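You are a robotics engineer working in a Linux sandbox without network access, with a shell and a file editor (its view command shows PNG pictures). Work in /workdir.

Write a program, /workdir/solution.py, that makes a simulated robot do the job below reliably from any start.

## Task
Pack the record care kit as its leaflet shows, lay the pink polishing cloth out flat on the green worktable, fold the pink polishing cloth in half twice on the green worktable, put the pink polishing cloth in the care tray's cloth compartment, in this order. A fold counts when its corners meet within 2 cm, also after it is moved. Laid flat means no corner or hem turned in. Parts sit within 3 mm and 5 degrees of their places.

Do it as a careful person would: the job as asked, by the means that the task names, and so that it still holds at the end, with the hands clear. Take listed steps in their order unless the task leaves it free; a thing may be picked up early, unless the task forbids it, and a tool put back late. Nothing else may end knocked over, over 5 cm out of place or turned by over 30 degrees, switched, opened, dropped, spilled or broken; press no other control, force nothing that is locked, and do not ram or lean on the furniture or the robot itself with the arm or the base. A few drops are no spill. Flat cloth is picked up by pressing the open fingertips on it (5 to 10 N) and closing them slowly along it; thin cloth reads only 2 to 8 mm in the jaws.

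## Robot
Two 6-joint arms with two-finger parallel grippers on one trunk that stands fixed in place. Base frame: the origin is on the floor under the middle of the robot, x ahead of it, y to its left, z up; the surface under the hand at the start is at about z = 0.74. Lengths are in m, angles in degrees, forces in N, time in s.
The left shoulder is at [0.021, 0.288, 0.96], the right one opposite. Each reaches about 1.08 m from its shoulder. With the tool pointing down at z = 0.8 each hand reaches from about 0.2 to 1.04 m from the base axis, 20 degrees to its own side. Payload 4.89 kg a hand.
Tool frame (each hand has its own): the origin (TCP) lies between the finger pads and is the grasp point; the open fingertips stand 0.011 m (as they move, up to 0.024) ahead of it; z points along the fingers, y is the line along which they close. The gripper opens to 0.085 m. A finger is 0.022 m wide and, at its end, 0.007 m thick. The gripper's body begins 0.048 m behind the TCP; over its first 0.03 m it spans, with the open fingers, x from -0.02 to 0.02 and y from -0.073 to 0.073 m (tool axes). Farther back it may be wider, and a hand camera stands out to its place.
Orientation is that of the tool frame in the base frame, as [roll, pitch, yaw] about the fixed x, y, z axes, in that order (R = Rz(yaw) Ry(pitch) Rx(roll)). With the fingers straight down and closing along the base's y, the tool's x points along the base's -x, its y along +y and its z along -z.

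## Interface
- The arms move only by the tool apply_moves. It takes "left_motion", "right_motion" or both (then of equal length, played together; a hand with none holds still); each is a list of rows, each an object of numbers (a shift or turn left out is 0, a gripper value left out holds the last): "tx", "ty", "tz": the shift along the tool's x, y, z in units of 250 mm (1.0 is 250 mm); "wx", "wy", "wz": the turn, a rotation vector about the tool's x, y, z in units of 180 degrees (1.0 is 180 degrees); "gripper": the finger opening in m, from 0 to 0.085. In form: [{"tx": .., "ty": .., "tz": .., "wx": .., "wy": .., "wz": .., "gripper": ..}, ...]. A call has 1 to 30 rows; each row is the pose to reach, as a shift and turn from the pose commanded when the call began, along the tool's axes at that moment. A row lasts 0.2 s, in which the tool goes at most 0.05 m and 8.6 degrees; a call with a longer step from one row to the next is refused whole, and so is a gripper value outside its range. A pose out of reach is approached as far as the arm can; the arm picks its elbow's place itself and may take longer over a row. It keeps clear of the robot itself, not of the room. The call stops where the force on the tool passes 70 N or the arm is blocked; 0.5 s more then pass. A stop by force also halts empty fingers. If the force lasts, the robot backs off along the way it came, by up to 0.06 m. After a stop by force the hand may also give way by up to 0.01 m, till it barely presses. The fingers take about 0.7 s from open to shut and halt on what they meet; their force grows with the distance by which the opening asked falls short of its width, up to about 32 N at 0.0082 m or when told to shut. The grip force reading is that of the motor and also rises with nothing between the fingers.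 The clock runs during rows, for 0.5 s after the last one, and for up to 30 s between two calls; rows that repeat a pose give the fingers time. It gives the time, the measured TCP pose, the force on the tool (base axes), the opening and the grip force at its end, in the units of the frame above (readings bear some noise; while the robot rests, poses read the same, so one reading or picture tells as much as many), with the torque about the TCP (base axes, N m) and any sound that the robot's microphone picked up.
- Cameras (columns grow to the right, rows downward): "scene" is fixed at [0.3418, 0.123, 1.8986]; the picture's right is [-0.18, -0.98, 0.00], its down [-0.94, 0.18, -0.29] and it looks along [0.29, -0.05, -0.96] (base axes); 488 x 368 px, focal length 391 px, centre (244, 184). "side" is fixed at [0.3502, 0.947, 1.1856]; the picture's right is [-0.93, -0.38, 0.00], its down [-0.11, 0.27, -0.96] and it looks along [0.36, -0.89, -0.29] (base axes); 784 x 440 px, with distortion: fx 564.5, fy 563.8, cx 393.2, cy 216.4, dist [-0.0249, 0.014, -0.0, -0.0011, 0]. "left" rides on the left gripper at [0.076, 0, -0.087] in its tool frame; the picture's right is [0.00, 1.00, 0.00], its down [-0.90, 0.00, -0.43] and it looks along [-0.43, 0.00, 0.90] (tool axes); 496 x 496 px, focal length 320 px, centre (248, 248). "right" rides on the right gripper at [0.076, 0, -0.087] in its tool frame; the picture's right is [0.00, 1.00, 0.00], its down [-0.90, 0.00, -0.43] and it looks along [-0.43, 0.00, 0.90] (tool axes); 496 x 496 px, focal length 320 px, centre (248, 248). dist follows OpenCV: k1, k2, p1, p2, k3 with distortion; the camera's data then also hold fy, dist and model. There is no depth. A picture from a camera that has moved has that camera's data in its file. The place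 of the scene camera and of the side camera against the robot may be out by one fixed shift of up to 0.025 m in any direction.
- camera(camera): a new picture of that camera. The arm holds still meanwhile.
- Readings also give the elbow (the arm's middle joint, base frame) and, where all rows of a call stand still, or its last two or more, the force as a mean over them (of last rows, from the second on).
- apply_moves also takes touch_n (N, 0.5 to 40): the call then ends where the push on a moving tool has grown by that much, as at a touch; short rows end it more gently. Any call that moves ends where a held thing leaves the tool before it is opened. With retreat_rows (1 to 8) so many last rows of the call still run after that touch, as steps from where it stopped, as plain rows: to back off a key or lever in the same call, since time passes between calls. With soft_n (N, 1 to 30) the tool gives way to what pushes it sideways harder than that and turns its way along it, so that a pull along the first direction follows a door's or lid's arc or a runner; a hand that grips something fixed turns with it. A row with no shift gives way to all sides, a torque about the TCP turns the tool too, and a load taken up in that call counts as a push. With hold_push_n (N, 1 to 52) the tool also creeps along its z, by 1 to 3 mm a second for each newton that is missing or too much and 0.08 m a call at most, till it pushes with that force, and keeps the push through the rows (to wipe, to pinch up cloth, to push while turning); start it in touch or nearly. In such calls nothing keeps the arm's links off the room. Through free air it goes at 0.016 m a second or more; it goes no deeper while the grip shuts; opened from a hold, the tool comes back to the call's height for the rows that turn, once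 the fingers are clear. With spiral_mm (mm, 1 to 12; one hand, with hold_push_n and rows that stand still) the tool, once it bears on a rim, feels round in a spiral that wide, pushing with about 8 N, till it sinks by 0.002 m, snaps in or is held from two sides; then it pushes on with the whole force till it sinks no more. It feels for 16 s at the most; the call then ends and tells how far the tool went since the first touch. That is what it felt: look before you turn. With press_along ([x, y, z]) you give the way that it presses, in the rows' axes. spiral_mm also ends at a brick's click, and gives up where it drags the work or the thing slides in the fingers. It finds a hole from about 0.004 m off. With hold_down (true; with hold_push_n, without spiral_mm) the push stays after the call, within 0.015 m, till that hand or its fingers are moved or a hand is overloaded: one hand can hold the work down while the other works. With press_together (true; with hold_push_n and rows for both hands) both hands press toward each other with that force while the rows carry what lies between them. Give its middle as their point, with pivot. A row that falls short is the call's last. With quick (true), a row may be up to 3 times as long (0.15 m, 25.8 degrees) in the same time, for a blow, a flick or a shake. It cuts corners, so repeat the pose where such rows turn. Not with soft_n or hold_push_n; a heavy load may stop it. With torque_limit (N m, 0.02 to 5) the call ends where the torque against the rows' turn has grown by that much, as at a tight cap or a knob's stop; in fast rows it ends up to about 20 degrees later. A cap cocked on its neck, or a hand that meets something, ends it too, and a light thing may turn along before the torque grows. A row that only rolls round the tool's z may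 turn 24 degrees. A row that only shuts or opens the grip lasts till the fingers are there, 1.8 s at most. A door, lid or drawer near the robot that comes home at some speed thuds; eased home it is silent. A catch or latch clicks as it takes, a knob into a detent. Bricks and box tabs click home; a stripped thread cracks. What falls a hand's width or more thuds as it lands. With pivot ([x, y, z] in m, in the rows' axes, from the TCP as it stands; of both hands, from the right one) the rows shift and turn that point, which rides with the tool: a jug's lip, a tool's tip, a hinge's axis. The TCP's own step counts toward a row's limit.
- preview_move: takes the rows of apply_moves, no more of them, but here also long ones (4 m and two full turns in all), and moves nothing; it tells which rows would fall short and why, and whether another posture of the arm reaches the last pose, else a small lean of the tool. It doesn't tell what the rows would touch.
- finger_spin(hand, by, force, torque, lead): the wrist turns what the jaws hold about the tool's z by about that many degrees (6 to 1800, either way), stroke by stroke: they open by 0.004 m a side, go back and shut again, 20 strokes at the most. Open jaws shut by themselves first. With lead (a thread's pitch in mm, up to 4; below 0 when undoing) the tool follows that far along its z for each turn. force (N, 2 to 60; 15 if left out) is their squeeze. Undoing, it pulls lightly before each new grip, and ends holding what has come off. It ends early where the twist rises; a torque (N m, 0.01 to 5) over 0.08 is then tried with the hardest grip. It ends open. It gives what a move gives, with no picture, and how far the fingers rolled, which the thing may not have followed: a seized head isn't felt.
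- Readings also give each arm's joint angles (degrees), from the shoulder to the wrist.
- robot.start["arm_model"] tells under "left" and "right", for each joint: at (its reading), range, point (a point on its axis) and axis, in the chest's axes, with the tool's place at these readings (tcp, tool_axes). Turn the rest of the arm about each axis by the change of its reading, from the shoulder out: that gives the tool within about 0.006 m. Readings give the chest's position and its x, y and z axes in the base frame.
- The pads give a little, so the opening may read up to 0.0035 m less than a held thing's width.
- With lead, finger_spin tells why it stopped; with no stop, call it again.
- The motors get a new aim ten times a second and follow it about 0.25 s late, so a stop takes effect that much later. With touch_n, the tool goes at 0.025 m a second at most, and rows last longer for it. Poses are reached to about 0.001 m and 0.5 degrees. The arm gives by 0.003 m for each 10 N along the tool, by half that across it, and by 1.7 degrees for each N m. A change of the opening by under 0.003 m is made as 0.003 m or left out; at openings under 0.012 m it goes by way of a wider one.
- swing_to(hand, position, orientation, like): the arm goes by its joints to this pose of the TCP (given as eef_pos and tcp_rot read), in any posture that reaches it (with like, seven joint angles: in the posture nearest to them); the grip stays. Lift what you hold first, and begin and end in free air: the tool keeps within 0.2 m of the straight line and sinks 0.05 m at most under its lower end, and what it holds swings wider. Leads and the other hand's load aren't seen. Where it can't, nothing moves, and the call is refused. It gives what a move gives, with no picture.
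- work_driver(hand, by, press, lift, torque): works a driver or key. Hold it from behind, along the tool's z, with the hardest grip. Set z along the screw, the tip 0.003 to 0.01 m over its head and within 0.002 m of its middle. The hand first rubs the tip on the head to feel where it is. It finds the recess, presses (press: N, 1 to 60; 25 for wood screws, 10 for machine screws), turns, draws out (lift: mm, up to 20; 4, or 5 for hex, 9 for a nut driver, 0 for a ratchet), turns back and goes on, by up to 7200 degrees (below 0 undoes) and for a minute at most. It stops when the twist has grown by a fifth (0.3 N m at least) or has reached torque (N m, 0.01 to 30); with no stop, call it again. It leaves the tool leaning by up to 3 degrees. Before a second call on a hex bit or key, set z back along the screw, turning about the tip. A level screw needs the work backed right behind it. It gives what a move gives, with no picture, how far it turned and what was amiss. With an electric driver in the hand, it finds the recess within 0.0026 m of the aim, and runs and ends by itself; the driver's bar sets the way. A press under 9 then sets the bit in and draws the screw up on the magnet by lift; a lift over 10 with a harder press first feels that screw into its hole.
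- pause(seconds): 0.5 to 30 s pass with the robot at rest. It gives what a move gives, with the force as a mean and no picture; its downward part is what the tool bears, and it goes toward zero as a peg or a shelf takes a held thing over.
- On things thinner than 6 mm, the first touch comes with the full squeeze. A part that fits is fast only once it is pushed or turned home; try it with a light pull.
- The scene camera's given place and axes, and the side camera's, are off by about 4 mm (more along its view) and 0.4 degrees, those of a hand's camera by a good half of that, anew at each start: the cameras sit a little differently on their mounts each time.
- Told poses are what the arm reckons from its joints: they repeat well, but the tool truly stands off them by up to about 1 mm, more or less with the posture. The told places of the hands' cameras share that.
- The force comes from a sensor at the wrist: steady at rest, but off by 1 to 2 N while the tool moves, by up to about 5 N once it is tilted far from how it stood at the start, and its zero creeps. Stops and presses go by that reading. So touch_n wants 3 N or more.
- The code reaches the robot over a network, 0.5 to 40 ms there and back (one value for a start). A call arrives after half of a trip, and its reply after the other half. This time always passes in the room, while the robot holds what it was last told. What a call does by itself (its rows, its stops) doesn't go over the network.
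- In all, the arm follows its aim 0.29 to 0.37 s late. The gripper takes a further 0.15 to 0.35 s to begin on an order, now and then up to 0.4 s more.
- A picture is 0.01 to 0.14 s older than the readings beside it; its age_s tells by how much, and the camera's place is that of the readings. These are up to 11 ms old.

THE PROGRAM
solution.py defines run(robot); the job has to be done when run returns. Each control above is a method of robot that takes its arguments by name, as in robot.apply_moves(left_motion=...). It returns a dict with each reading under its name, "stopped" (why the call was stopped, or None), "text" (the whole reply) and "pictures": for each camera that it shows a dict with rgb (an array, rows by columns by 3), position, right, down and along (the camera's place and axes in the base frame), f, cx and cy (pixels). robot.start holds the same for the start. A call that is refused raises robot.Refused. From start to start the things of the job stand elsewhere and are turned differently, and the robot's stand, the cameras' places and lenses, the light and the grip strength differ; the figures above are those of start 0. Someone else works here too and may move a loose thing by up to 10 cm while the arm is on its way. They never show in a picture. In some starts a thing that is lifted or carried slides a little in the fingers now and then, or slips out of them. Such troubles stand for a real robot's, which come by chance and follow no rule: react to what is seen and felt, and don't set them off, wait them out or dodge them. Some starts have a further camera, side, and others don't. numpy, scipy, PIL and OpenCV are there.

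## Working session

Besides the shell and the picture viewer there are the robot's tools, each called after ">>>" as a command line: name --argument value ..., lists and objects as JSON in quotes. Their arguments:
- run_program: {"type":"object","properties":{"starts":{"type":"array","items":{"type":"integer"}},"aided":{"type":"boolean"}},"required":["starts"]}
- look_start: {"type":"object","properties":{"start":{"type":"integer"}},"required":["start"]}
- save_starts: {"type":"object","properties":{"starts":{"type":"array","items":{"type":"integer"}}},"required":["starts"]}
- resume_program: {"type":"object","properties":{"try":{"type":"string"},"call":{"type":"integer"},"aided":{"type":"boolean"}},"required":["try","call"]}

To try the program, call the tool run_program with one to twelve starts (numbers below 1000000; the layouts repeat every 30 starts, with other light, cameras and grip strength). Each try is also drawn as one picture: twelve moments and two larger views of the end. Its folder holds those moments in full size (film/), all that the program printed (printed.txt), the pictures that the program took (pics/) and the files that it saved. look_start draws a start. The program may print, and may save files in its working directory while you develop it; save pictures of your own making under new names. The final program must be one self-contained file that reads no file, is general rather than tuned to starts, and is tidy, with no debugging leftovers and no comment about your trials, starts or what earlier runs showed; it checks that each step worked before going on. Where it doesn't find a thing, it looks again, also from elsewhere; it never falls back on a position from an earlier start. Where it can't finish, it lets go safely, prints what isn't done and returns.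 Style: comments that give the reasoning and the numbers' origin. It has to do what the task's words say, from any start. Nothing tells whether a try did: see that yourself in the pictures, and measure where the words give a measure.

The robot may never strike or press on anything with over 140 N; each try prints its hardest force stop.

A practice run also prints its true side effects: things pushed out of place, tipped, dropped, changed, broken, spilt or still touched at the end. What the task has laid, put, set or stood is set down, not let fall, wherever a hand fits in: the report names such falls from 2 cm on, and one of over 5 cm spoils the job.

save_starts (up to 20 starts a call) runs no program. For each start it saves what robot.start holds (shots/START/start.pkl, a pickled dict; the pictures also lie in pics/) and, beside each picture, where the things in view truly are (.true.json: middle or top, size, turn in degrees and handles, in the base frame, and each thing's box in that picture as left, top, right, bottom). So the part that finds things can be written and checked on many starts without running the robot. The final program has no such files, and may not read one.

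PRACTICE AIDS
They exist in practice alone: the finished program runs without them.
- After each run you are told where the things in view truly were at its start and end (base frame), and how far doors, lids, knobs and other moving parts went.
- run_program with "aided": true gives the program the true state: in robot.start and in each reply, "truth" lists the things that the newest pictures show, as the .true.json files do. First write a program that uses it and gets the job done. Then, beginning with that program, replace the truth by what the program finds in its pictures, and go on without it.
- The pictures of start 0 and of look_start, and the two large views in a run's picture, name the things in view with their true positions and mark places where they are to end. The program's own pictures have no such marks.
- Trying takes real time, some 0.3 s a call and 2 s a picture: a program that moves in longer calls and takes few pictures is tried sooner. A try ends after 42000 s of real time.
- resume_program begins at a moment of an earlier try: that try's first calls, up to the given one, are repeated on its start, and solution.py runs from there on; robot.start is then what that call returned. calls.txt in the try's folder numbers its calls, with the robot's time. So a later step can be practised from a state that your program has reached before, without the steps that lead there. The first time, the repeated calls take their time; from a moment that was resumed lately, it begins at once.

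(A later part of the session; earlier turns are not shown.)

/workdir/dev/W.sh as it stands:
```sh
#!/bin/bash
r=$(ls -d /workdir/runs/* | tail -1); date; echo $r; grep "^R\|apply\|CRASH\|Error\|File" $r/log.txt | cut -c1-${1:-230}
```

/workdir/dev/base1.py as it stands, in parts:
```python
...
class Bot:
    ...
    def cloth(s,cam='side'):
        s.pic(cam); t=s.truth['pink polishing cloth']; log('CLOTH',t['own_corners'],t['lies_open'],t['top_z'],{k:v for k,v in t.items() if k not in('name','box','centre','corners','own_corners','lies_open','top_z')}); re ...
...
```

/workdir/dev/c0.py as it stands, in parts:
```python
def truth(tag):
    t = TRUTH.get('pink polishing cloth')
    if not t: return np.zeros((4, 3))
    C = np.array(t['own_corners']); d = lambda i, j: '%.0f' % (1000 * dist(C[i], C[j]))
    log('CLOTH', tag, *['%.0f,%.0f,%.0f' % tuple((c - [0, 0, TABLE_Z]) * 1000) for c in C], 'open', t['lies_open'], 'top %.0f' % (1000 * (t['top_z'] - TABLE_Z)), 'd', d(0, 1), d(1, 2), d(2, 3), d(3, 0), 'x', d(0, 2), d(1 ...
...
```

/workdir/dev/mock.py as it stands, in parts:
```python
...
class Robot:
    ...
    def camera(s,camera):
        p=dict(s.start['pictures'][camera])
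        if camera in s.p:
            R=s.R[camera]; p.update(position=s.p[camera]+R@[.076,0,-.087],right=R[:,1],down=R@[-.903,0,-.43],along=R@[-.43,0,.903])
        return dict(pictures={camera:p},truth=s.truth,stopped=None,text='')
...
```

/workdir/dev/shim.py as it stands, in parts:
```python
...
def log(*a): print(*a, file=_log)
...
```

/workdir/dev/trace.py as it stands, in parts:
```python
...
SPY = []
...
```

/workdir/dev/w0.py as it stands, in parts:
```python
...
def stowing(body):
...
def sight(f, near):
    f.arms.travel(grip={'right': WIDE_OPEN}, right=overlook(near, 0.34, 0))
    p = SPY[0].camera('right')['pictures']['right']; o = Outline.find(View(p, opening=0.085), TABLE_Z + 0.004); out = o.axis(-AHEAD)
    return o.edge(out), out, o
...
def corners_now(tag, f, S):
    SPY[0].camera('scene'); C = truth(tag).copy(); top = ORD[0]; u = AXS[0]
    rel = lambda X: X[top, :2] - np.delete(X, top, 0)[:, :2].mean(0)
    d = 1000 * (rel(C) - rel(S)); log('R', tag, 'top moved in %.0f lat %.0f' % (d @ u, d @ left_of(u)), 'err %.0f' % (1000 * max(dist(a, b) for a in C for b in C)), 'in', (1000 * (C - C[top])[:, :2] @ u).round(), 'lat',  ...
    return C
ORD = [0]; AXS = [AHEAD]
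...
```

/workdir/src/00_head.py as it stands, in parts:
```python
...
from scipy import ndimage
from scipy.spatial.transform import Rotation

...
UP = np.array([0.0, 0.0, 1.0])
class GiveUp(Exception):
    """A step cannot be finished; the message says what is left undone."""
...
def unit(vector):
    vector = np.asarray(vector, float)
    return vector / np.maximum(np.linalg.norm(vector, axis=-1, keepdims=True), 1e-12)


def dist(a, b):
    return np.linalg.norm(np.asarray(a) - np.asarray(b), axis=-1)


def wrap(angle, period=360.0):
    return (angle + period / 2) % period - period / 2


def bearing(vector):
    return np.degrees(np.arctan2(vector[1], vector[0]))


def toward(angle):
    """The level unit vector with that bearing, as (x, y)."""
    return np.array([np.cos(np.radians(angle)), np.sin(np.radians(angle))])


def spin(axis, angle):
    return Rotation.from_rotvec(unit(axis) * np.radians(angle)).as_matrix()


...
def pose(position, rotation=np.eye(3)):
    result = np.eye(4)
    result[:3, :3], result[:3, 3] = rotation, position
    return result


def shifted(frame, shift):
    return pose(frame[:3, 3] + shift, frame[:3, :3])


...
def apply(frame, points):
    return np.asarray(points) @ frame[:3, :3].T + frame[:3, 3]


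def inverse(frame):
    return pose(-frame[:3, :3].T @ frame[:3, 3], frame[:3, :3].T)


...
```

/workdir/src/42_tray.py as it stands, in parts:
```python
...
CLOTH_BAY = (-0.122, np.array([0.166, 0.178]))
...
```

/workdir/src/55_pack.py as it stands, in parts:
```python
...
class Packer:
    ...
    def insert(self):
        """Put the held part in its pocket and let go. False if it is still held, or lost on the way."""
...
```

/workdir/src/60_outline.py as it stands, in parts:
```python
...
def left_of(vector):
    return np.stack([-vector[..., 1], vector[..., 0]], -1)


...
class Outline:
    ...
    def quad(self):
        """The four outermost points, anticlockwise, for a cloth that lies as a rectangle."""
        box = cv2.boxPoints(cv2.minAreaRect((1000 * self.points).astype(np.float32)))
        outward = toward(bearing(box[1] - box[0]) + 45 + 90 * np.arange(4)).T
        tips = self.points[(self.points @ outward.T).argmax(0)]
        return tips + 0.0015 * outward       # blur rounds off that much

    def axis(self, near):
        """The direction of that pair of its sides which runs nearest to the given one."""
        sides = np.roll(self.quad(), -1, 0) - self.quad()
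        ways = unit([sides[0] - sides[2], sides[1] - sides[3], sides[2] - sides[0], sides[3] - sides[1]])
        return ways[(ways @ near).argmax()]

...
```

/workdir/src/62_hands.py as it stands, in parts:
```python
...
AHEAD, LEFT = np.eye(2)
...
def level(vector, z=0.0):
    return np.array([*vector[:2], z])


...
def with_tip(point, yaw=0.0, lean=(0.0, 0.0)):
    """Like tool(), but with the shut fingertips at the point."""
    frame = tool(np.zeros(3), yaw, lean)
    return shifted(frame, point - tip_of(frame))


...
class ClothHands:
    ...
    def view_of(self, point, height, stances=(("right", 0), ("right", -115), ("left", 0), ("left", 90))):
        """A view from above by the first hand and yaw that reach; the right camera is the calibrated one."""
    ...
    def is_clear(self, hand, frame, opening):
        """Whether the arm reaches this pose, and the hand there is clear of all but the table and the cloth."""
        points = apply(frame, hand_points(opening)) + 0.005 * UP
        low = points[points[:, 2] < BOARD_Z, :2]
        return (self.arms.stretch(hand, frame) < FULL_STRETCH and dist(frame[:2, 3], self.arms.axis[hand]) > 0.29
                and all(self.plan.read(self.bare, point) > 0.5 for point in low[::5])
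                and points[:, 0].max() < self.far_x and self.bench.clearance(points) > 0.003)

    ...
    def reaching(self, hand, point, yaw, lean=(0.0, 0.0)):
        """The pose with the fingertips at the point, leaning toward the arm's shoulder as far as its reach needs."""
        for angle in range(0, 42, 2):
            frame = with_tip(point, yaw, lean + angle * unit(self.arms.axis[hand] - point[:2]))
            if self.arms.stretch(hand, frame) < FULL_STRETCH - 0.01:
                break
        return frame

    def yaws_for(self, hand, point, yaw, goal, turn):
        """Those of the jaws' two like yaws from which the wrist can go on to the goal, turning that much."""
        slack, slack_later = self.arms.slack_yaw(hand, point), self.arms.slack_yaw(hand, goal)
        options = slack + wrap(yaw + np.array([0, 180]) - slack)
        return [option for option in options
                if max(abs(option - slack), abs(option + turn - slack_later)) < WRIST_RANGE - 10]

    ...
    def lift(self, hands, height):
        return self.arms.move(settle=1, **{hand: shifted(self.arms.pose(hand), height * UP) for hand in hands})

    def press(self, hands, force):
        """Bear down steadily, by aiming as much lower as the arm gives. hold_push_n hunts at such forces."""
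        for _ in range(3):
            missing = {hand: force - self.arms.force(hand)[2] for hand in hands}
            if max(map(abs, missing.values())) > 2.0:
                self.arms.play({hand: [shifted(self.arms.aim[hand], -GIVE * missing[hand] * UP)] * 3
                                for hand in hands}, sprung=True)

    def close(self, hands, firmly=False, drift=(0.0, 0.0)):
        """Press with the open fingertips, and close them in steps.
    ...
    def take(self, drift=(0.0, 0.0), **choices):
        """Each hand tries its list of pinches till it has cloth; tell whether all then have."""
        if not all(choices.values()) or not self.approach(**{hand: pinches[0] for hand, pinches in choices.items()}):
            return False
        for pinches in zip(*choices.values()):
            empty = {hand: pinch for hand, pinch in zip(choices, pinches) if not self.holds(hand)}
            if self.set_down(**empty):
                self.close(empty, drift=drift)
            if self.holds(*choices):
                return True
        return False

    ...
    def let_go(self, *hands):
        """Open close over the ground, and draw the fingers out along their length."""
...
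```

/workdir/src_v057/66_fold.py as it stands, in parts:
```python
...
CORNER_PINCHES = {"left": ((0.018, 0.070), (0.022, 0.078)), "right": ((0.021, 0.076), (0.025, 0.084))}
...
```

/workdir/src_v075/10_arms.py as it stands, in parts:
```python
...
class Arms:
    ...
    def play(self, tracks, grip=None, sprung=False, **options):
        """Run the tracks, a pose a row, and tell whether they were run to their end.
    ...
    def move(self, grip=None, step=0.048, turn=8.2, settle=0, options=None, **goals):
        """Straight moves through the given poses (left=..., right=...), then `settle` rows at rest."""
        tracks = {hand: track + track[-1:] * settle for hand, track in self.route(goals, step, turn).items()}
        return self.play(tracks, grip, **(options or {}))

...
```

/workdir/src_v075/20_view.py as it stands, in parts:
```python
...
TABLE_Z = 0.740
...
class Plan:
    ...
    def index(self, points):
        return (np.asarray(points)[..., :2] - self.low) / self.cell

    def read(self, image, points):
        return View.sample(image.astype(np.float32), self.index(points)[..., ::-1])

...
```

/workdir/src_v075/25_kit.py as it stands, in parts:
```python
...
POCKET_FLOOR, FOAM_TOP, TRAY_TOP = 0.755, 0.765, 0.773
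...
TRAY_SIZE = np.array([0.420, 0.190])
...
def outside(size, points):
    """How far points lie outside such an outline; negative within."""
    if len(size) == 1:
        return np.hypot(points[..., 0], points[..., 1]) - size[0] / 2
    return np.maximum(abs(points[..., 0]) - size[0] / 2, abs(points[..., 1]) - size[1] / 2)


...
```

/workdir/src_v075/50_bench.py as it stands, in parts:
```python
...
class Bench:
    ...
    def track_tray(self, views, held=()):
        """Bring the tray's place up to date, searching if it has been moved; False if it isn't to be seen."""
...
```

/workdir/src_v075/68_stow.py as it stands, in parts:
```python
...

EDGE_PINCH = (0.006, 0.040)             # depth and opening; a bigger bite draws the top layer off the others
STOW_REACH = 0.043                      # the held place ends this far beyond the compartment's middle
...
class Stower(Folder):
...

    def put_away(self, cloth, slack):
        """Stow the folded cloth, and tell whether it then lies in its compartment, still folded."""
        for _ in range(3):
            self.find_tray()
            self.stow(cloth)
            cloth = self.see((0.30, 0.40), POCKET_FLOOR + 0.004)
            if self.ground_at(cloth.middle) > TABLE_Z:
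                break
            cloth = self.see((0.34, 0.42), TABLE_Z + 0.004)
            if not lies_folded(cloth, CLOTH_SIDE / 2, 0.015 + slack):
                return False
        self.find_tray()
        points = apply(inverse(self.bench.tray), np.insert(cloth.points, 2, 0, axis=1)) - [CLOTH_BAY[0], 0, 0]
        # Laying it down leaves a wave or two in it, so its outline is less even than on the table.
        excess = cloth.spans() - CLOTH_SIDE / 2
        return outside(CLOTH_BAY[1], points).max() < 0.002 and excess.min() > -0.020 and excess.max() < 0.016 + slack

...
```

```bash
cd /workdir; cp -r src src_v076; python - <<'E'
import re
p='src/68_stow.py'; s=open(p).read()
head=s[:s.index('EDGE_PINCH =')]
tail=s[s.index('    def put_away'):]
mid='''CORNER_PINCHES = ((0.008, 0.040), (0.012, 0.048))   # depth and opening: the outer finger stands 12 mm off the tip
STOW_REACH = 0.068                      # from the folded cloth's middle to the pinch: half a diagonal less the bite
PIVOT = 0.035                           # a cloth that is led round by its corner turns this far behind its middle
LAST_BEND = 0.06                        # within this way it is turned to lie square with the tray
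# The way that the fingertips still have to go, and their height. They cross the rim with 0.15 to 0.2 m to go.
OVER_THE_RIM = ((0.0, POCKET_FLOOR + 0.006), (0.028, TRAY_TOP), (0.073, TRAY_TOP + 0.022),
                (0.14, TRAY_TOP + 0.029), (0.22, TRAY_TOP + 0.022), (0.30, TABLE_Z + 0.03))
FOLD_TRIES = 8


class Stower(Folder):
    """Draws the folded cloth into the tray by its closed corner.

    There all four layers are joined. Pinched anywhere else, the top layer may be drawn off the others.
    """

    @property
    def bay(self):
        return apply(self.bench.tray, [CLOTH_BAY[0], 0, 0])[:2]

    def find_tray(self):
        self.bench.track_tray([self.view_of(self.bench.tray[:2, 3], 0.36)])

    def way_in(self):
        """Points on the table that the cloth is drawn past, and the way along which it then crosses the rim."""
        to_foam = unit(self.bench.tray[:2, 3] - self.bay)
        if to_foam @ LEFT < 0:
            return [], to_foam
        # The compartment is at the tray's other end, so the cloth goes along behind the tray.
        way = left_of(to_foam)
        return [self.bay - 0.21 * way + ahead * to_foam for ahead in (0.42, -0.03)], way

    def course(self, middle, nose):
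        """The fingertips' places and their turns, to lead in a cloth whose closed corner points that way.

        The pivot follows a smooth curve with the corner ahead of it, after a first turn on the spot, so that
        the cloth is never pushed. The second fold, which wraps all layers, is the side that meets the rim.
        """
        points, way = self.way_in()
        last = unit(way + left_of(way))
        polygon = [middle - PIVOT * nose, *points, self.bay - (PIVOT + LAST_BEND) * last, self.bay - PIVOT * last]
        curve = BSpline(np.pad(np.linspace(0, 1, len(polygon) - 1), 2, "edge"), polygon, 2)
        shares = np.pad(np.linspace(0, 1, 8 * len(polygon)), (5, 0), "edge")
        turns = np.unwrap([wrap(bearing(tangent) - bearing(nose)) for tangent in curve(shares, 1)], period=360)
        turns[:6] = np.linspace(0, turns[0], 6)
        places = curve(shares) + (PIVOT + STOW_REACH) * toward(bearing(nose) + turns).T
        gone = np.pad(np.cumsum(dist(places[1:], places[:-1])), (1, 0))
        heights = np.minimum(np.interp(gone[-1] - gone, *zip(*OVER_THE_RIM)), TABLE_Z + 0.015 + 0.6 * gone)
        return np.column_stack([places, heights]), turns

    def plan_stowing(self, tip, nose, end, turn):
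        """A hand that can take the cloth at this tip and end there with that turn, its pinches and its yaw."""
        for hand in ("right", "left"):
            for yaw in self.yaws_for(hand, tip, bearing(nose) + 90, end[:2], turn):
                # The hand leans so that one finger stands on the table and the other on the four layers.
                pinches = self.pinches(hand, yaw, [(tip - depth * nose, opening) for depth, opening in CORNER_PINCHES],
                                       5 * nose)
                if pinches and self.is_clear(hand, with_tip(end, yaw + turn), 0.022):
                    return hand, pinches, yaw
        raise GiveUp("no hand gets from the folded cloth to its compartment")

    def stow(self, cloth, nose):
        """Draw the cloth over the rim by the corner that points about that way; returns how that then points.

        Its loose corners stay on the ground, one on the other; hanging free they would part.
        """
        nose = unit(cloth.axis(nose - left_of(nose)) + cloth.axis(nose + left_of(nose)))
        tip = max(cloth.quad(), key=lambda point: point @ nose)
        points, turns = self.course(cloth.middle, nose)
        hand, pinches, yaw = self.plan_stowing(tip, nose, points[-1], turns[-1])
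        if self.take(drift=-nose, **{hand: pinches}):
            path = [self.reaching(hand, point, yaw + turn) for point, turn in zip(points, turns)]
            arrived = self.arms.move(step=0.02, settle=1, **{hand: path[1:]})
            nose = toward(bearing(nose) + self.yaw(hand) - yaw)
            if arrived:
                # The hand moves on as it opens, so that the rear finger doesn't push the upper layer back.
                self.arms.play({hand: [shifted(self.arms.aim[hand], level(run * nose)) for run in (0, 0.004, 0.008)]},
                               {hand: [0.016, 0.022, None]})
                self.place = self.bay
        self.let_go(hand)
        return nose

'''
tail=tail.replace('''        for _ in range(3):
            self.find_tray()
            self.stow(cloth)
''','''        nose = unit(-AHEAD - LEFT)      # the first fold was laid on the right, the second toward the robot
        for _ in range(3):
            self.find_tray()
            nose = self.stow(cloth, nose)
''')
open(p,'w').write(head+mid+tail)
p='src/00_head.py'; s=open(p).read()
s=s.replace('from scipy.spatial.transform','from scipy.interpolate import BSpline\nfrom scipy.spatial.transform'); open(p,'w').write(s)
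p='src/62_hands.py'; s=open(p).read()
s=s.replace('self.close(empty, drift=drift)','self.close(empty, firmly=any(drift), drift=drift)'); open(p,'w').write(s)
E
grep -n "    def route" -A22 src/10_arms.py; grep -n "    def line" -A14 src/10_arms.py; grep -n "    def play" -A32 src/10_arms.py; cat /tmp/dry.py; ls runs/072_start9*/tray*.pkl | head -30
```

```text
81:    def route(self, goals, step=0.048, turn=8.2):
82-        """For each hand, poses through its list of goals; both hands reach each goal together."""
83-        goals = {hand: way if isinstance(way, list) else [way] for hand, way in goals.items()}
84-        tracks = {hand: [self.aim[hand]] for hand in goals}
85-        for leg in zip(*goals.values()):
86-            count = max(self.rows_needed(hand, tracks[hand][-1], goal, step, turn)
87-                        for hand, goal in zip(goals, leg))
88-            for hand, goal in zip(goals, leg):
89-                tracks[hand] += self.line(hand, tracks[hand][-1], goal, count)
90-        return {hand: track[1:] for hand, track in tracks.items()}
91-
92-    def rows(self, hand, track, openings=None):
93-        rows = []
94-        for index, frame in enumerate(track):
95-            change = inverse(self.aim[hand]) @ frame
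96-            values = [*change[:3, 3] / 0.25, *Rotation.from_matrix(change[:3, :3]).as_rotvec() / np.pi]
97-            rows.append(dict(zip(("tx", "ty", "tz", "wx", "wy", "wz"), map(float, values))))
98-            if openings is not None and openings[index] is not None:
99-                rows[-1]["gripper"] = float(np.clip(openings[index], 0.0, WIDE_OPEN))
100-        return rows
101-
102-    def play(self, tracks, grip=None, sprung=False, **options):
103-        """Run the tracks, a pose a row, and tell whether they were run to their end.
73:    def line(self, hand, start, goal, count):
74-        """Poses on the straight way to the goal; the yaw goes round the way that the wrist can."""
75-        (lean_a, yaw_a), (lean_b, yaw_b) = self.split(hand, start), self.split(hand, goal)
76-        return [pose(start[:3, 3] + s * (goal[:3, 3] - start[:3, 3]),
77-                     Rotation.from_rotvec(lean_a + s * (lean_b - lean_a)).as_matrix()
78-                     @ spin(UP, yaw_a + s * (yaw_b - yaw_a)) @ DOWN)
79-                for s in np.arange(1, count + 1) / count]
80-
81-    def route(self, goals, step=0.048, turn=8.2):
82-        """For each hand, poses through its list of goals; both hands reach each goal together."""
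83-        goals = {hand: way if isinstance(way, list) else [way] for hand, way in goals.items()}
84-        tracks = {hand: [self.aim[hand]] for hand in goals}
85-        for leg in zip(*goals.values()):
86-            count = max(self.rows_needed(hand, tracks[hand][-1], goal, step, turn)
87-                        for hand, goal in zip(goals, leg))
102:    def play(self, tracks, grip=None, sprung=False, **options):
103-        """Run the tracks, a pose a row, and tell whether they were run to their end.
104-
105-        grip gives a hand's opening: one value for all rows, or a list with one for each.
106-        With sprung the hands are meant to bear on something, and stay short of their poses.
107-        """
108-        count = len(next(iter(tracks.values())))
109-        openings = {hand: value if isinstance(value, list) else [value] * count
110-                    for hand, value in (grip or {}).items()}
111-        for first in range(0, count, 30):
112-            chunk = slice(first, first + 30)
113-            motions = {hand + "_motion": self.rows(hand, track[chunk], openings.get(hand, [None] * count)[chunk])
114-                       for hand, track in tracks.items()}
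115-            self.reply = self.robot.apply_moves(**motions, **options)
116-            goals = {hand: track[chunk][-1] for hand, track in tracks.items()}
117-            if sprung and not self.reply["stopped"]:
118-                self.aim.update(goals)
119-                continue
120-            # A row that falls short ends the call without notice, so the poses are compared.
121-            arrived = not self.reply["stopped"] and all(
122-                dist(self.pose(hand)[:3, 3], goal[:3, 3]) < 0.006 and turn_between(self.pose(hand), goal) < 3
123-                for hand, goal in goals.items())
124-            # The commanded pose is never told. Readings scatter round it by 0.5 mm, so after a plain
125-            # move it is put halfway between goal and reading, and errors die away instead of adding up.
126-            for hand, goal in goals.items():
127-                plain = arrived and "hold_push_n" not in options
128-                self.aim[hand] = self.line(hand, goal, self.pose(hand), 2)[0] if plain else self.pose(hand)
129-            if not arrived:
130-                return False
131-        return True
132-
133-    def move(self, grip=None, step=0.048, turn=8.2, settle=0, options=None, **goals):
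134-        """Straight moves through the given poses (left=..., right=...), then `settle` rows at rest."""
import sys,os,runpy,numpy as np
sys.argv=['x','1']
src=open('/workdir/dev/mock2.py').read().split("def ts(self)")[0]
exec(src)
shape[0]=np.array([.56,.2])+np.array([[-1,-1],[1,-1],[1,1],[-1,1.]])*.066
G['Bench'].clearance=lambda *a,**k:1
F=G['with_tip'](np.array([.5,.2,.745]),-78); r.p['right']=F[:3,3].copy(); r.R['right']=F[:3,:3].copy()
r.start={**r.start, **r.pause(seconds=.5)} if hasattr(r,'pause') else r.start
G['ClothHands'].holds=lambda s,*h: True
G['run'](r); print(open('log.txt').read()[-2500:])
runs/072_start907/tray37.pkl
runs/072_start909/tray37.pkl
runs/072_start911/tray37.pkl
runs/072_start914/tray39.pkl
runs/072_start923/tray38.pkl
runs/072_start924/tray37.pkl
runs/072_start926/tray39.pkl
runs/072_start927/tray39.pkl
runs/072_start929/tray38.pkl
```

```bash
cd /workdir; cat src/*.py > /tmp/clean.py; cat > dev/w1.py <<'E'
def body(r, f, out, cloth):
    edge = cloth.edge(out); f.lift(['right'], 0.06)
    seen, _, o = sight(f, cloth.middle); o.points = o.points + (edge - seen); log('R offset', 1000 * (edge - seen), o.middle)
    SPY[0].camera('scene'); S = truth('s').copy(); ORD[0] = S[:, 2].argmax(); AXS[0] = o.axis(AHEAD)
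    tk = f.take
    def take(**k):
        ok = tk(**k); SPY[0].camera('right'); corners_now('closed', f, S); return ok
    f.take = take; mv = f.arms.move
    def move(*a, **k):
        if k.get('step') == 0.02 and isinstance(k.get('right'), list):
            P = k['right']
            for part in (P[:16], P[16:22]): mv(step=0.02, right=part); SPY[0].camera('right'); corners_now('drag', f, S)
            k['right'] = P[22:]
        return mv(*a, **k)
    f.arms.move = move
    f.stow(o, unit(-AHEAD - LEFT)); sight(f, f.bay); corners_now('tray', f, S)
run = stowing(body)
E
cat > /tmp/pl.py <<'E'
import numpy as np, cv2, types, glob, json
G={}; exec(open('/tmp/clean.py').read(), G); globals().update(G)
ims=[]
for tray, yaw, mid in (((.527,-.2),-90,(.56,.175)),((.677,-.2),-90,(.56,.175)),((.73,-.1),-90,(.56,.275)),((.65,-.15),90,(.56,.225))):
    f=Stower.__new__(Stower); f.bench=types.SimpleNamespace(tray=pose([*tray,0],spin(UP,yaw)))
    nose=toward(-123); P,T=f.course(np.array(mid),nose)
    im=np.full((600,420,3),255,np.uint8); px=lambda p:(np.asarray(p)[...,:2]*[700,-700]+[-230,300]).astype(np.int32)
    box=np.array([[-1,-1],[1,-1],[1,1],[-1,1]])/2
    cv2.polylines(im,[px(apply(f.bench.tray,np.insert(box*TRAY_SIZE,2,0,1))),px(apply(f.bench.tray,np.insert(box*CLOTH_BAY[1]+[CLOTH_BAY[0],0],2,0,1)))],True,(0,0,0))
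    for k,(p,t) in enumerate(zip(P,T)):
        n=toward(-123+t); m=p[:2]-STOW_REACH*n; cv2.circle(im,tuple(map(int,px(p))),2,(255,0,0) if p[2]>TRAY_TOP+.012 else (0,0,255),-1)
        if k%5==0 or k==len(P)-1: cv2.polylines(im,[px(m+.094*np.array([n,left_of(n),-n,-left_of(n)]))],True,(200,100,255))
    ims.append(im); print(len(P), T.round(), (1000*dist(P[1:],P[:-1])).round())
cv2.imwrite('/tmp/m.png',np.hstack(ims))
E
python /tmp/pl.py; dev/build.sh dev/c0.py dev/w0.py dev/w1.py; python /tmp/dry.py | tail -22 | cut -c1-200; sed -n 40,60p src/60_outline.py
```

```text
29 [ 0.  1.  2.  2.  3.  4.  5.  5.  6.  7.  8.  9. 10. 11. 12. 14. 15. 17.
 20. 22. 25. 29. 33. 38. 44. 51. 59. 68. 78.] [ 2.  2.  2.  2.  2. 24. 20. 20. 19. 18. 18. 16. 15. 14. 14. 13. 12. 12.
 11. 11. 11. 11. 12. 13. 16. 17. 19. 20.]
29 [ 0.  8. 16. 25. 33. 41. 42. 42. 43. 43. 44. 44. 45. 46. 46. 47. 48. 49.
 51. 52. 54. 55. 57. 60. 62. 65. 69. 73. 78.] [17. 16. 15. 15. 15. 19. 19. 18. 17. 16. 15. 15. 14. 14. 13. 12. 12. 11.
 11. 10. 11. 10. 10. 10. 10. 10. 10. 11.]
29 [ 0. 11. 22. 33. 43. 54. 55. 55. 55. 55. 56. 56. 57. 57. 58. 58. 59. 59.
 60. 61. 62. 63. 64. 66. 67. 69. 72. 75. 78.] [23. 20. 19. 19. 20. 21. 20. 19. 19. 17. 17. 16. 15. 15. 14. 13. 13. 12.
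 11. 11. 11. 11. 10.  9.  9.  9.  9.  9.]
45 [  0.  20.  41.  61.  82. 102.  99.  95.  91.  87.  82.  76.  70.  64.
  58.  51.  45.  39.  33.  31.  30.  27.  24.  20.  15.   7.  -5. -21.
 -42. -63. -80. -91. -88. -84. -80. -75. -70. -63. -57. -49. -41. -33.
 -26. -19. -12.] [40. 37. 37. 37. 37. 45. 43. 41. 39. 37. 36. 35. 34. 34. 34. 34. 35. 35.
 33. 30. 27. 24. 22. 20. 20. 24. 31. 39. 40. 33. 24. 14. 14. 14. 14. 14.
 15. 15. 16. 17. 18. 18. 17. 16.]
    ok = tk(**k); SPY[0].camera('right'); corners_now('closed', f, S); return ok
  File "/workdir/solution.py", line 2552, in g
    r = f(*a, **k)
  File "/workdir/solution.py", line 1900, in take
    if self.set_down(**empty):
       ~~~~~~~~~~~~~^^^^^^^^^
  File "/workdir/solution.py", line 1849, in set_down
    return (self.arms.move(grip={hand: pinch.opening for hand, pinch in pinches.items()}, settle=2,
            ~~~~~~~~~~~~~~^^^^^^^^^^^^^^^^^^^^^^^^^^^^^^^^^^^^^^^^^^^^^^^^^^^^^^^^^^^^^^^^^^^^^^^^^
                           **{hand: above(hand, 0.03) for hand in pinches})
                           ^^^^^^^^^^^^^^^^^^^^^^^^^^^^^^^^^^^^^^^^^^^^^^^^
  File "/workdir/solution.py", line 2747, in move
    return mv(*a, **k)
  File "/workdir/solution.py", line 231, in move
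    return self.play(tracks, grip, **(options or {}))
           ~~~~~~~~~^^^^^^^^^^^^^^^^^^^^^^^^^^^^^^^^^
  File "/workdir/solution.py", line 203, in play
    count = len(next(iter(tracks.values())))
                ~~~~^^^^^^^^^^^^^^^^^^^^^^^
StopIteration



    @classmethod
    def find(cls, view, z=TABLE_Z + 0.002):
        """The largest pink patch in the view, or None. The kit's red and purple parts are far smaller."""
        pink = ndimage.binary_opening(ndimage.binary_fill_holes(pink_in(view)), iterations=1)
        borders, _ = cv2.findContours(pink.astype(np.uint8), cv2.RETR_EXTERNAL, cv2.CHAIN_APPROX_NONE)
        outlines = [cls(view, border[:, 0].astype(float), z) for border in borders if len(border) > 100]
        return max((outline for outline in outlines if outline.area > 0.003), key=lambda o: o.area, default=None)

    def flank(self, index, way):
        """The 30 mm that leave that point: their middle, their direction, and two signs of a fold there.

        A hem lies flat. A fold is round, so its rim has another sheen than the rest and shades the table.
        """
        points = self.points.take(index + way * np.arange(5, 30), 0, mode="wrap")
        middle = points.mean(0)
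        direction = np.linalg.svd(points - middle, full_matrices=False)[2][0]
        direction *= np.sign(direction @ (points[-1] - points[0]))

        def colour(first, last):
            strip = points[3:, None] + way * left_of(direction) * np.arange(first, last + 1)[:, None] / 1000
```

View /tmp/m.png

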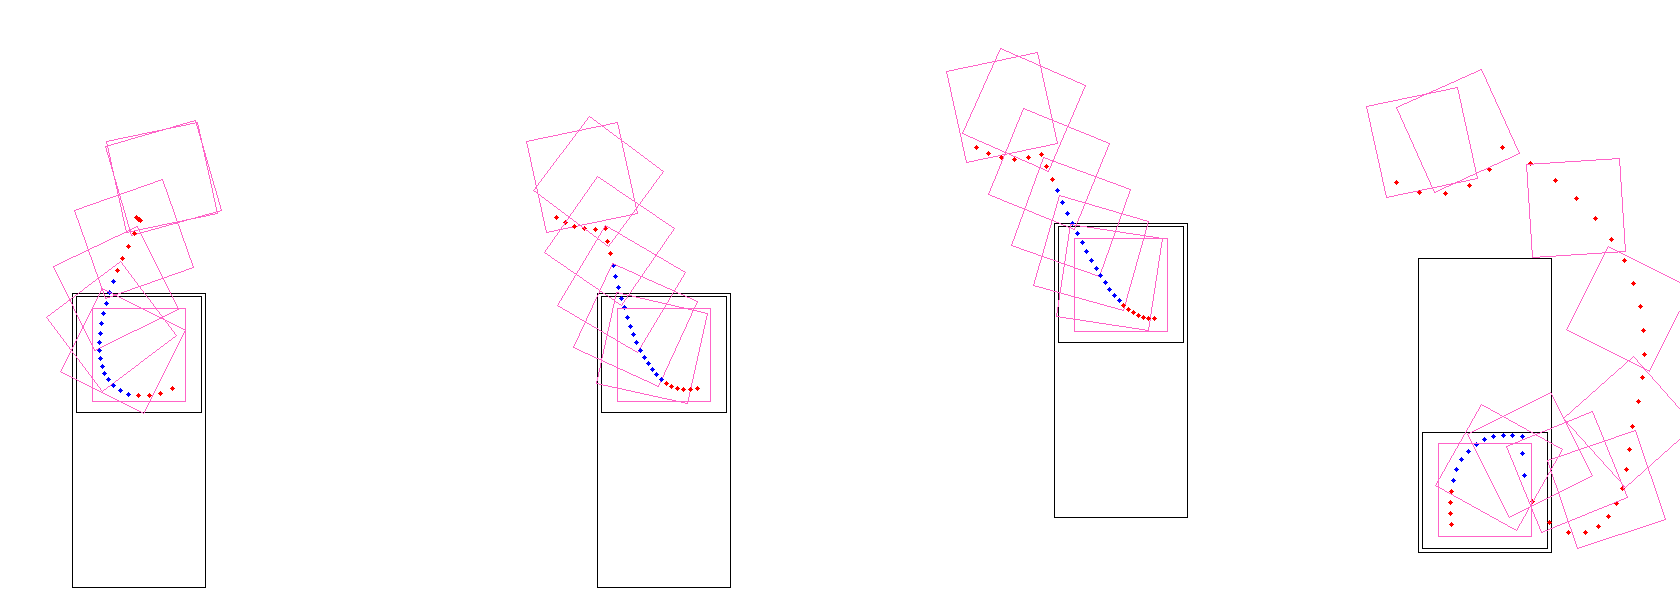

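```bash
cd /workdir; python - <<'E'
p='src/68_stow.py'; s=open(p).read()
s=s.replace('''LAST_BEND = 0.06                        # within this way it is turned to lie square with the tray
# The way that the fingertips still have to go, and their height. They cross the rim with 0.15 to 0.2 m to go.
OVER_THE_RIM = ((0.0, POCKET_FLOOR + 0.006), (0.028, TRAY_TOP), (0.073, TRAY_TOP + 0.022),
                (0.14, TRAY_TOP + 0.029), (0.22, TRAY_TOP + 0.022), (0.30, TABLE_Z + 0.03))
''','''LAST_BEND = 0.08                        # within about this way it is turned to lie square with the tray
# The fingertips' greatest height, by their distance from the tray and by the way that they still have to go.
OVER_THE_RIM = ((0.0, TRAY_TOP + 0.029), (0.03, TRAY_TOP + 0.022), (0.09, TABLE_Z + 0.03))
DESCENT = ((0.0, POCKET_FLOOR + 0.006), (0.028, TRAY_TOP), (0.073, TRAY_TOP + 0.022), (0.14, TRAY_TOP + 0.029))
''')
s=s.replace('''        heights = np.minimum(np.interp(gone[-1] - gone, *zip(*OVER_THE_RIM)), TABLE_Z + 0.015 + 0.6 * gone)
        return np.column_stack([places, heights]), turns
''','''        off_tray = outside(TRAY_SIZE, apply(inverse(self.bench.tray), np.insert(places, 2, 0, axis=1)))
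        heights = np.min([np.interp(off_tray, *zip(*OVER_THE_RIM)), np.interp(gone[-1] - gone, *zip(*DESCENT)),
                          TABLE_Z + 0.015 + gone], axis=0)
        return np.column_stack([places, heights]), turns
''')
s=s.replace("return [self.bay - 0.21 * way + ahead * to_foam for ahead in (0.42, -0.03)], way","return [self.bay - 0.21 * way + ahead * to_foam for ahead in (0.45, 0.09)], way")
open(p,'w').write(s)
E
cat src/*.py > /tmp/clean.py; python /tmp/pl.py >/dev/null; grep -n "^def outside" -A6 src/*.py; sed -i "s/^G\['ClothHands'\].holds=.*/G['ClothHands'].holds=lambda s,*h: all(s.arms.gap(k)<.016 for k in h)/" /tmp/dry.py; dev/build.sh dev/c0.py dev/w0.py dev/w1.py; python /tmp/dry.py | tail -22 | cut -c1-200; sed -n 18,38p src/60_outline.py
```

```text
src/25_kit.py:25:def outside(size, points):
src/25_kit.py-26-    """How far points lie outside such an outline; negative within."""
src/25_kit.py-27-    if len(size) == 1:
src/25_kit.py-28-        return np.hypot(points[..., 0], points[..., 1]) - size[0] / 2
src/25_kit.py-29-    return np.maximum(abs(points[..., 0]) - size[0] / 2, abs(points[..., 1]) - size[1] / 2)
src/25_kit.py-30-
src/25_kit.py-31-
 [24] apply 7  real 0/0 t 25.1  ('r', [0.7251, -0.1261, 0.785], [180.0, 0.0, -135.0], [0, 0, 0.0], 0.0034) 
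 [25] apply 3  real 0/0 t 26.2  ('r', [0.7307, -0.1317, 0.785], [180.0, 0.0, -135.0], [0, 0, 0.0], 0.022) 
 [26] pic v011 scene stow:[-0.707 -0.707]
CLOTH letgo 762,466,20 750,364,1 830,269,1 659,335,1 open 0.32 top 56 d 104 124 183 168 x 209 96
 [27] apply 1  real 0/0 t 26.9  ('r', [0.7307, -0.1317, 0.785], [180.0, 0.0, -135.0], [0, 0, 0.0], 0.022) 
 [28] apply 3  real 0/0 t 28.0  ('r', [0.7307, -0.1317, 0.835], [180.0, 0.0, -135.0], [0, 0, 0.0], 0.022) 
< stow [-0.707 -0.707] -> [ 0.707 -0.707]
 [29] apply 4 {'quick': True} real 0/0 t 29.3  ('r', [0.723, -0.078, 0.9791], [180.0, -12.0, -180.0], [0, 0, 0.0], 0.085) 
 [30] pic v012 right 
CRASH Traceback (most recent call last):
  File "/workdir/solution.py", line 2660, in run
    body(r, f, out, cloth); log('DONE')
    ~~~~^^^^^^^^^^^^^^^^^^
  File "/workdir/solution.py", line 2751, in body
    f.stow(o, unit(-AHEAD - LEFT)); sight(f, f.bay); corners_now('tray', f, S)
                                    ~~~~~^^^^^^^^^^
  File "/workdir/solution.py", line 2691, in sight
    p = SPY[0].camera('right')['pictures']['right']; o = Outline.find(View(p, opening=0.085), TABLE_Z + 0.004); out = o.axis(-AHEAD)
                                                                                                                      ^^^^^^
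AttributeError: 'NoneType' object has no attribute 'axis'


    return (red > 1.3 * green) & (blue > 0.95 * green) & (red > 1.15 * blue) & (view.clear > 0)


class Outline:
    """The outline of the pink cloth in a view, as points 1 mm apart, anticlockwise on a level plane.

    The cloth is plain, and neither hems nor layers show on it, so all is read from this outline.
    """

    def __init__(self, view, pixels, z):
        self.view, self.z = view, z
        points = view.on_plane(pixels, z)[:, :2]
        self.area = cv2.contourArea(points.astype(np.float32), oriented=True)
        order = slice(None, None, 1 if self.area > 0 else -1)
        points, self.area = points[order], abs(self.area)
        real = view.sample(cv2.erode(view.clear, np.ones((7, 7)), borderValue=0), pixels[order]) > 0.99
        points = ndimage.gaussian_filter1d(points, 1.0, axis=0, mode="wrap")
        run = np.concatenate([[0], np.cumsum(dist(points[1:], points[:-1]))])
        marks = np.arange(0, run[-1], 0.001)
        self.points = np.column_stack([np.interp(marks, run, values) for values in points.T])
        self.real = np.interp(marks, run, real) > 0.99      # false along the fingers and the picture's border
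```

View /tmp/m.png

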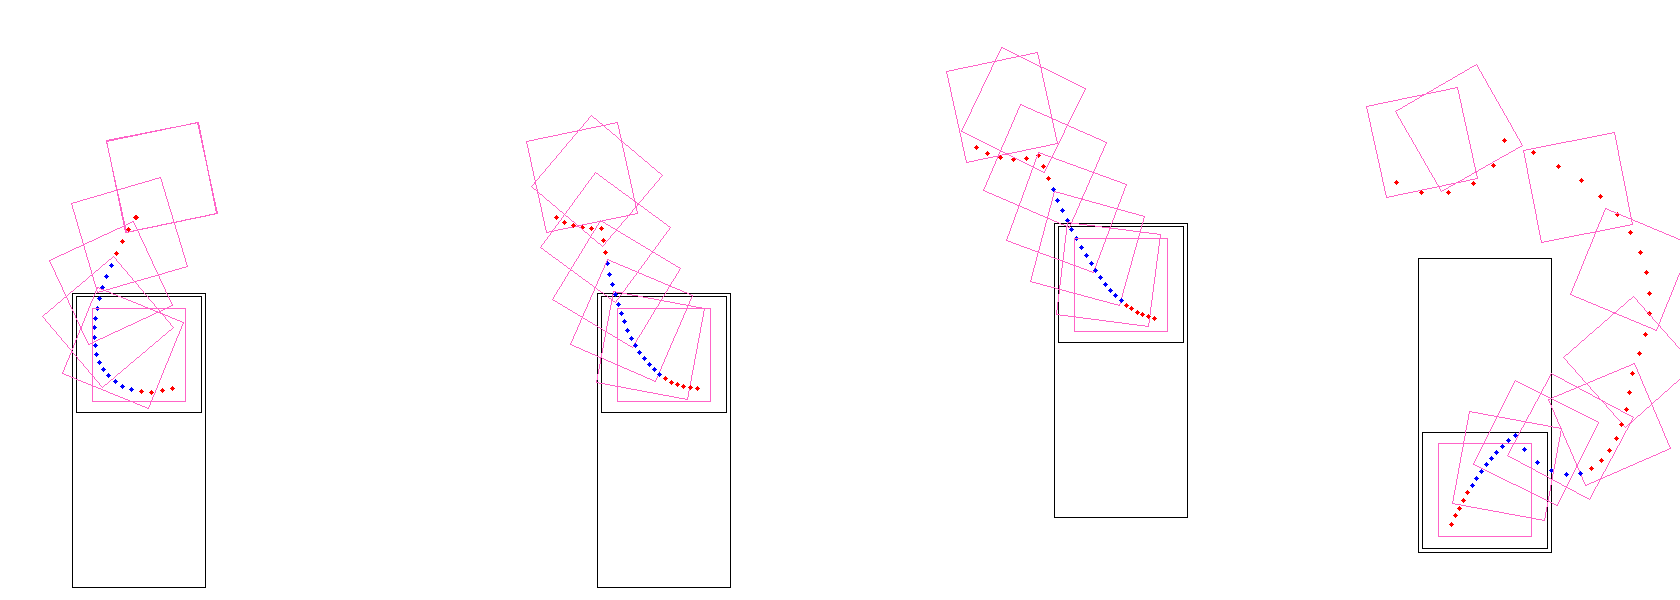

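>>> resume_program --try "076_start1021" --call 251 --aided true

```text
start 1021: the program ran to its end; ended at 384 s after 30 calls; force stops 0; side effects: none; picture: runs/083_start1021/film.png
truly, at the start (base frame, m): record care tray middle [0.677, -0.2, 0.761], turned -90.0 degrees; blue cleaner bottle middle [0.556, 0.121, 0.788], turned 67.0 degrees; orange cleaner bottle middle [0.53, -0.385, 0.776], turned -93.0 degrees; yellow stylus brush middle [0.53, -0.082, 0.774], turned -90.0 degrees; silver record weight middle [0.446, -0.027, 0.768], turned 152.0 degrees; black stylus scale middle [0.465, -0.365, 0.76], turned -84.0 degrees; walnut record brush middle [0.461, -0.23, 0.765], turned -104.0 degrees; green bubble level middle [0.478, -0.118, 0.76], turned -64.0 degrees; brass spindle adapter middle [0.53, -0.31, 0.765], turned -88.0 degrees; red stylus box middle [0.53, -0.148, 0.762], turned -85.0 degrees; purple stylus gel pot middle [0.533, -0.232, 0.762], turned -95.0 degrees; pink polishing cloth middle [0.75, 0.341, 0.758], its own corners [[0.761, 0.466, 0.76], [0.75, 0.364, 0.741], [0.83, 0.269, 0.741], [0.659, 0.336, 0.741]], 32% lying open; green worktable top [0.72, -0.18, 0.74], turned -90.0 degrees; care tray's cloth compartment top [0.677, -0.079, 0.755], turned -90.0 degrees; beige work board middle [0.605, -0.2, 0.744], turned -90.0 degrees
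truly, at the end (base frame, m): record care tray middle [0.677, -0.2, 0.761], turned -90.0 degrees; blue cleaner bottle middle [0.735, -0.254, 0.802], turned 85.0 degrees; orange cleaner bottle middle [0.735, -0.317, 0.782], turned -107.0 degrees; yellow stylus brush middle [0.734, -0.375, 0.78], turned -136.0 degrees; silver record weight middle [0.675, -0.264, 0.774], turned 153.0 degrees; black stylus scale middle [0.677, -0.36, 0.766], turned -90.0 degrees; walnut record brush middle [0.616, -0.287, 0.771], turned 90.0 degrees; green bubble level middle [0.614, -0.379, 0.766], turned -154.0 degrees; brass spindle adapter middle [0.735, -0.195, 0.771], turned 4.0 degrees; red stylus box middle [0.675, -0.193, 0.768], turned 180.0 degrees; purple stylus gel pot middle [0.617, -0.194, 0.768], turned 12.0 degrees; pink polishing cloth middle [0.663, -0.093, 0.76], its own corners [[0.589, -0.055, 0.77], [0.593, -0.047, 0.76], [0.59, -0.046, 0.757], [0.589, -0.055, 0.756]], 26% lying open; green worktable top [0.72, -0.18, 0.74], turned -90.0 degrees; care tray's cloth compartment top [0.677, -0.079, 0.755], turned -90.0 degrees; beige work board middle [0.605, -0.2, 0.744], turned -90.0 degrees
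```

```bash
cd /workdir; dev/W.sh 300; cd runs/083_start1021/pics; python -c "
import cv2, numpy as np, glob
ims=[cv2.imread(f) for f in sorted(glob.glob('*_right.png'))]
ims=[cv2.resize(i,(496,496)) for i in ims]+[cv2.resize(cv2.imread(sorted(glob.glob('*_scene.png'))[-1])[80:280,150:350],(496,496))]
cv2.imwrite('/tmp/m.png', np.vstack([np.hstack(ims[k:k+3]) for k in (0,3)]))
"
```

```text
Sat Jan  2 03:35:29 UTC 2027
/workdir/runs/083_start1021
R pose [0.4936 0.1733 0.7678] out [-0.9759 -0.2181] [ 0.4 -0.3  0.1] corners z [8. 4. 2. 1.] in [124. 128. 131. 118.] lat [64. 55. 57. 61.]
 [2] apply 3  real 4/5 t 355.4  ('r', [0.4935, 0.1733, 0.8277], [175.0, 0.0, 102.6], [1.2, -0.3, -0.5], 0.0401)
 [3] apply 6 {'quick': True} real 2/7 t 357.2  ('r', [0.601, 0.1866, 0.9794], [-180.0, -12.0, 179.7], [-0.6, -1.3, 0.0], 0.0852)
R offset [-2.7365 -1.6992] [0.5568 0.1887]
 [6] apply 4 {'quick': True} real 3/12 t 359.4  ('r', [0.5089, 0.1168, 0.8644], [174.8, -0.1, 148.1], [0.8, -0.5, -0.1], 0.0403)
 [7] apply 4  real 2/14 t 360.8  ('r', [0.5098, 0.1173, 0.7946], [174.8, -0.1, 148.1], [0.3, -0.1, -0.2], 0.0403)
 [8] apply 4  real 5/18 t 362.3  ('r', [0.51, 0.1174, 0.7672], [175.4, 0.3, 148.1], [0.7, -0.6, 0.3], 0.0403)
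 [9] apply 3  real 9/27 t 363.5  ('r', [0.51, 0.1175, 0.7645], [175.4, 0.2, 148.1], [-0.8, -1.3, 8.0], 0.0408)
 [10] apply 3  real 9/36 t 364.7  ('r', [0.5099, 0.1173, 0.7644], [175.4, 0.2, 148.1], [-0.4, -1.3, 13.2], 0.0408)
 [11] apply 3  real 8/44 t 366.0  ('r', [0.5099, 0.1173, 0.7643], [175.3, 0.3, 148.1], [-1.5, -3.1, 18.4], 0.0413)
 [12] apply 13  real 29/72 t 369.6  ('r', [0.5202, 0.1317, 0.7664], [174.8, 0.4, 148.3], [-2.6, -4.2, 18.3], 0.0029)
 [13] apply 2  real 11/83 t 370.6  ('r', [0.5202, 0.1316, 0.7766], [174.8, 0.4, 148.3], [0.9, -0.7, -0.5], 0.0029)
R closed top moved in -1 lat -0 err 13 in [ 0.  5.  8. -5.] lat [ 0. -9. -6. -3.] gap 2.9 top 26 real 86
 [17] apply 17  real 47/134 t 374.8  ('r', [0.6297, -0.0508, 0.8253], [-180.0, -0.2, -165.0], [0.5, -0.2, -0.2], 0.0024)
R drag top moved in -5 lat -5 err 12 in [ 0. 10.  9.  2.] lat [ 0. -0.  3. -7.] gap 2.4 top 72 real 136
 [20] apply 6  real 19/155 t 376.7  ('r', [0.6697, -0.106, 0.8127], [-179.9, 0.3, -154.3], [0.2, 0.0, 0.0], 0.0024)
R drag top moved in -6 lat -10 err 13 in [ 0. 10.  9.  3.] lat [ 0.  5.  7. -2.] gap 2.4 top 59 real 156
 [23] apply 7  real 22/178 t 378.8  ('r', [0.7251, -0.1255, 0.7858], [179.8, 0.0, -135.0], [-0.4, -0.5, 1.5], 0.0024)
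 [24] apply 3  real 12/190 t 380.5  ('r', [0.7312, -0.1316, 0.7847], [179.7, -0.1, -135.0], [0.3, -0.2, -0.2], 0.0216)
 [26] apply 1  real 6/196 t 381.3  ('r', [0.7315, -0.132, 0.7847], [179.8, 0.0, -135.0], [0.5, -0.4, -0.1], 0.0216)
 [27] apply 2  real 5/201 t 382.4  ('r', [0.731, -0.1319, 0.8345], [179.8, 0.0, -135.0], [0.4, -0.6, -0.6], 0.0216)
 [28] apply 4 {'quick': True} real 1/202 t 383.8  ('r', [0.7221, -0.0777, 0.9792], [-179.7, -11.7, -179.8], [-0.3, -1.6, -0.2], 0.0847)
R tray top moved in -1 lat -11 err 16 in [0. 6. 3. 0.] lat [0. 7. 9. 0.] gap 84.7 top 47 real 204
```

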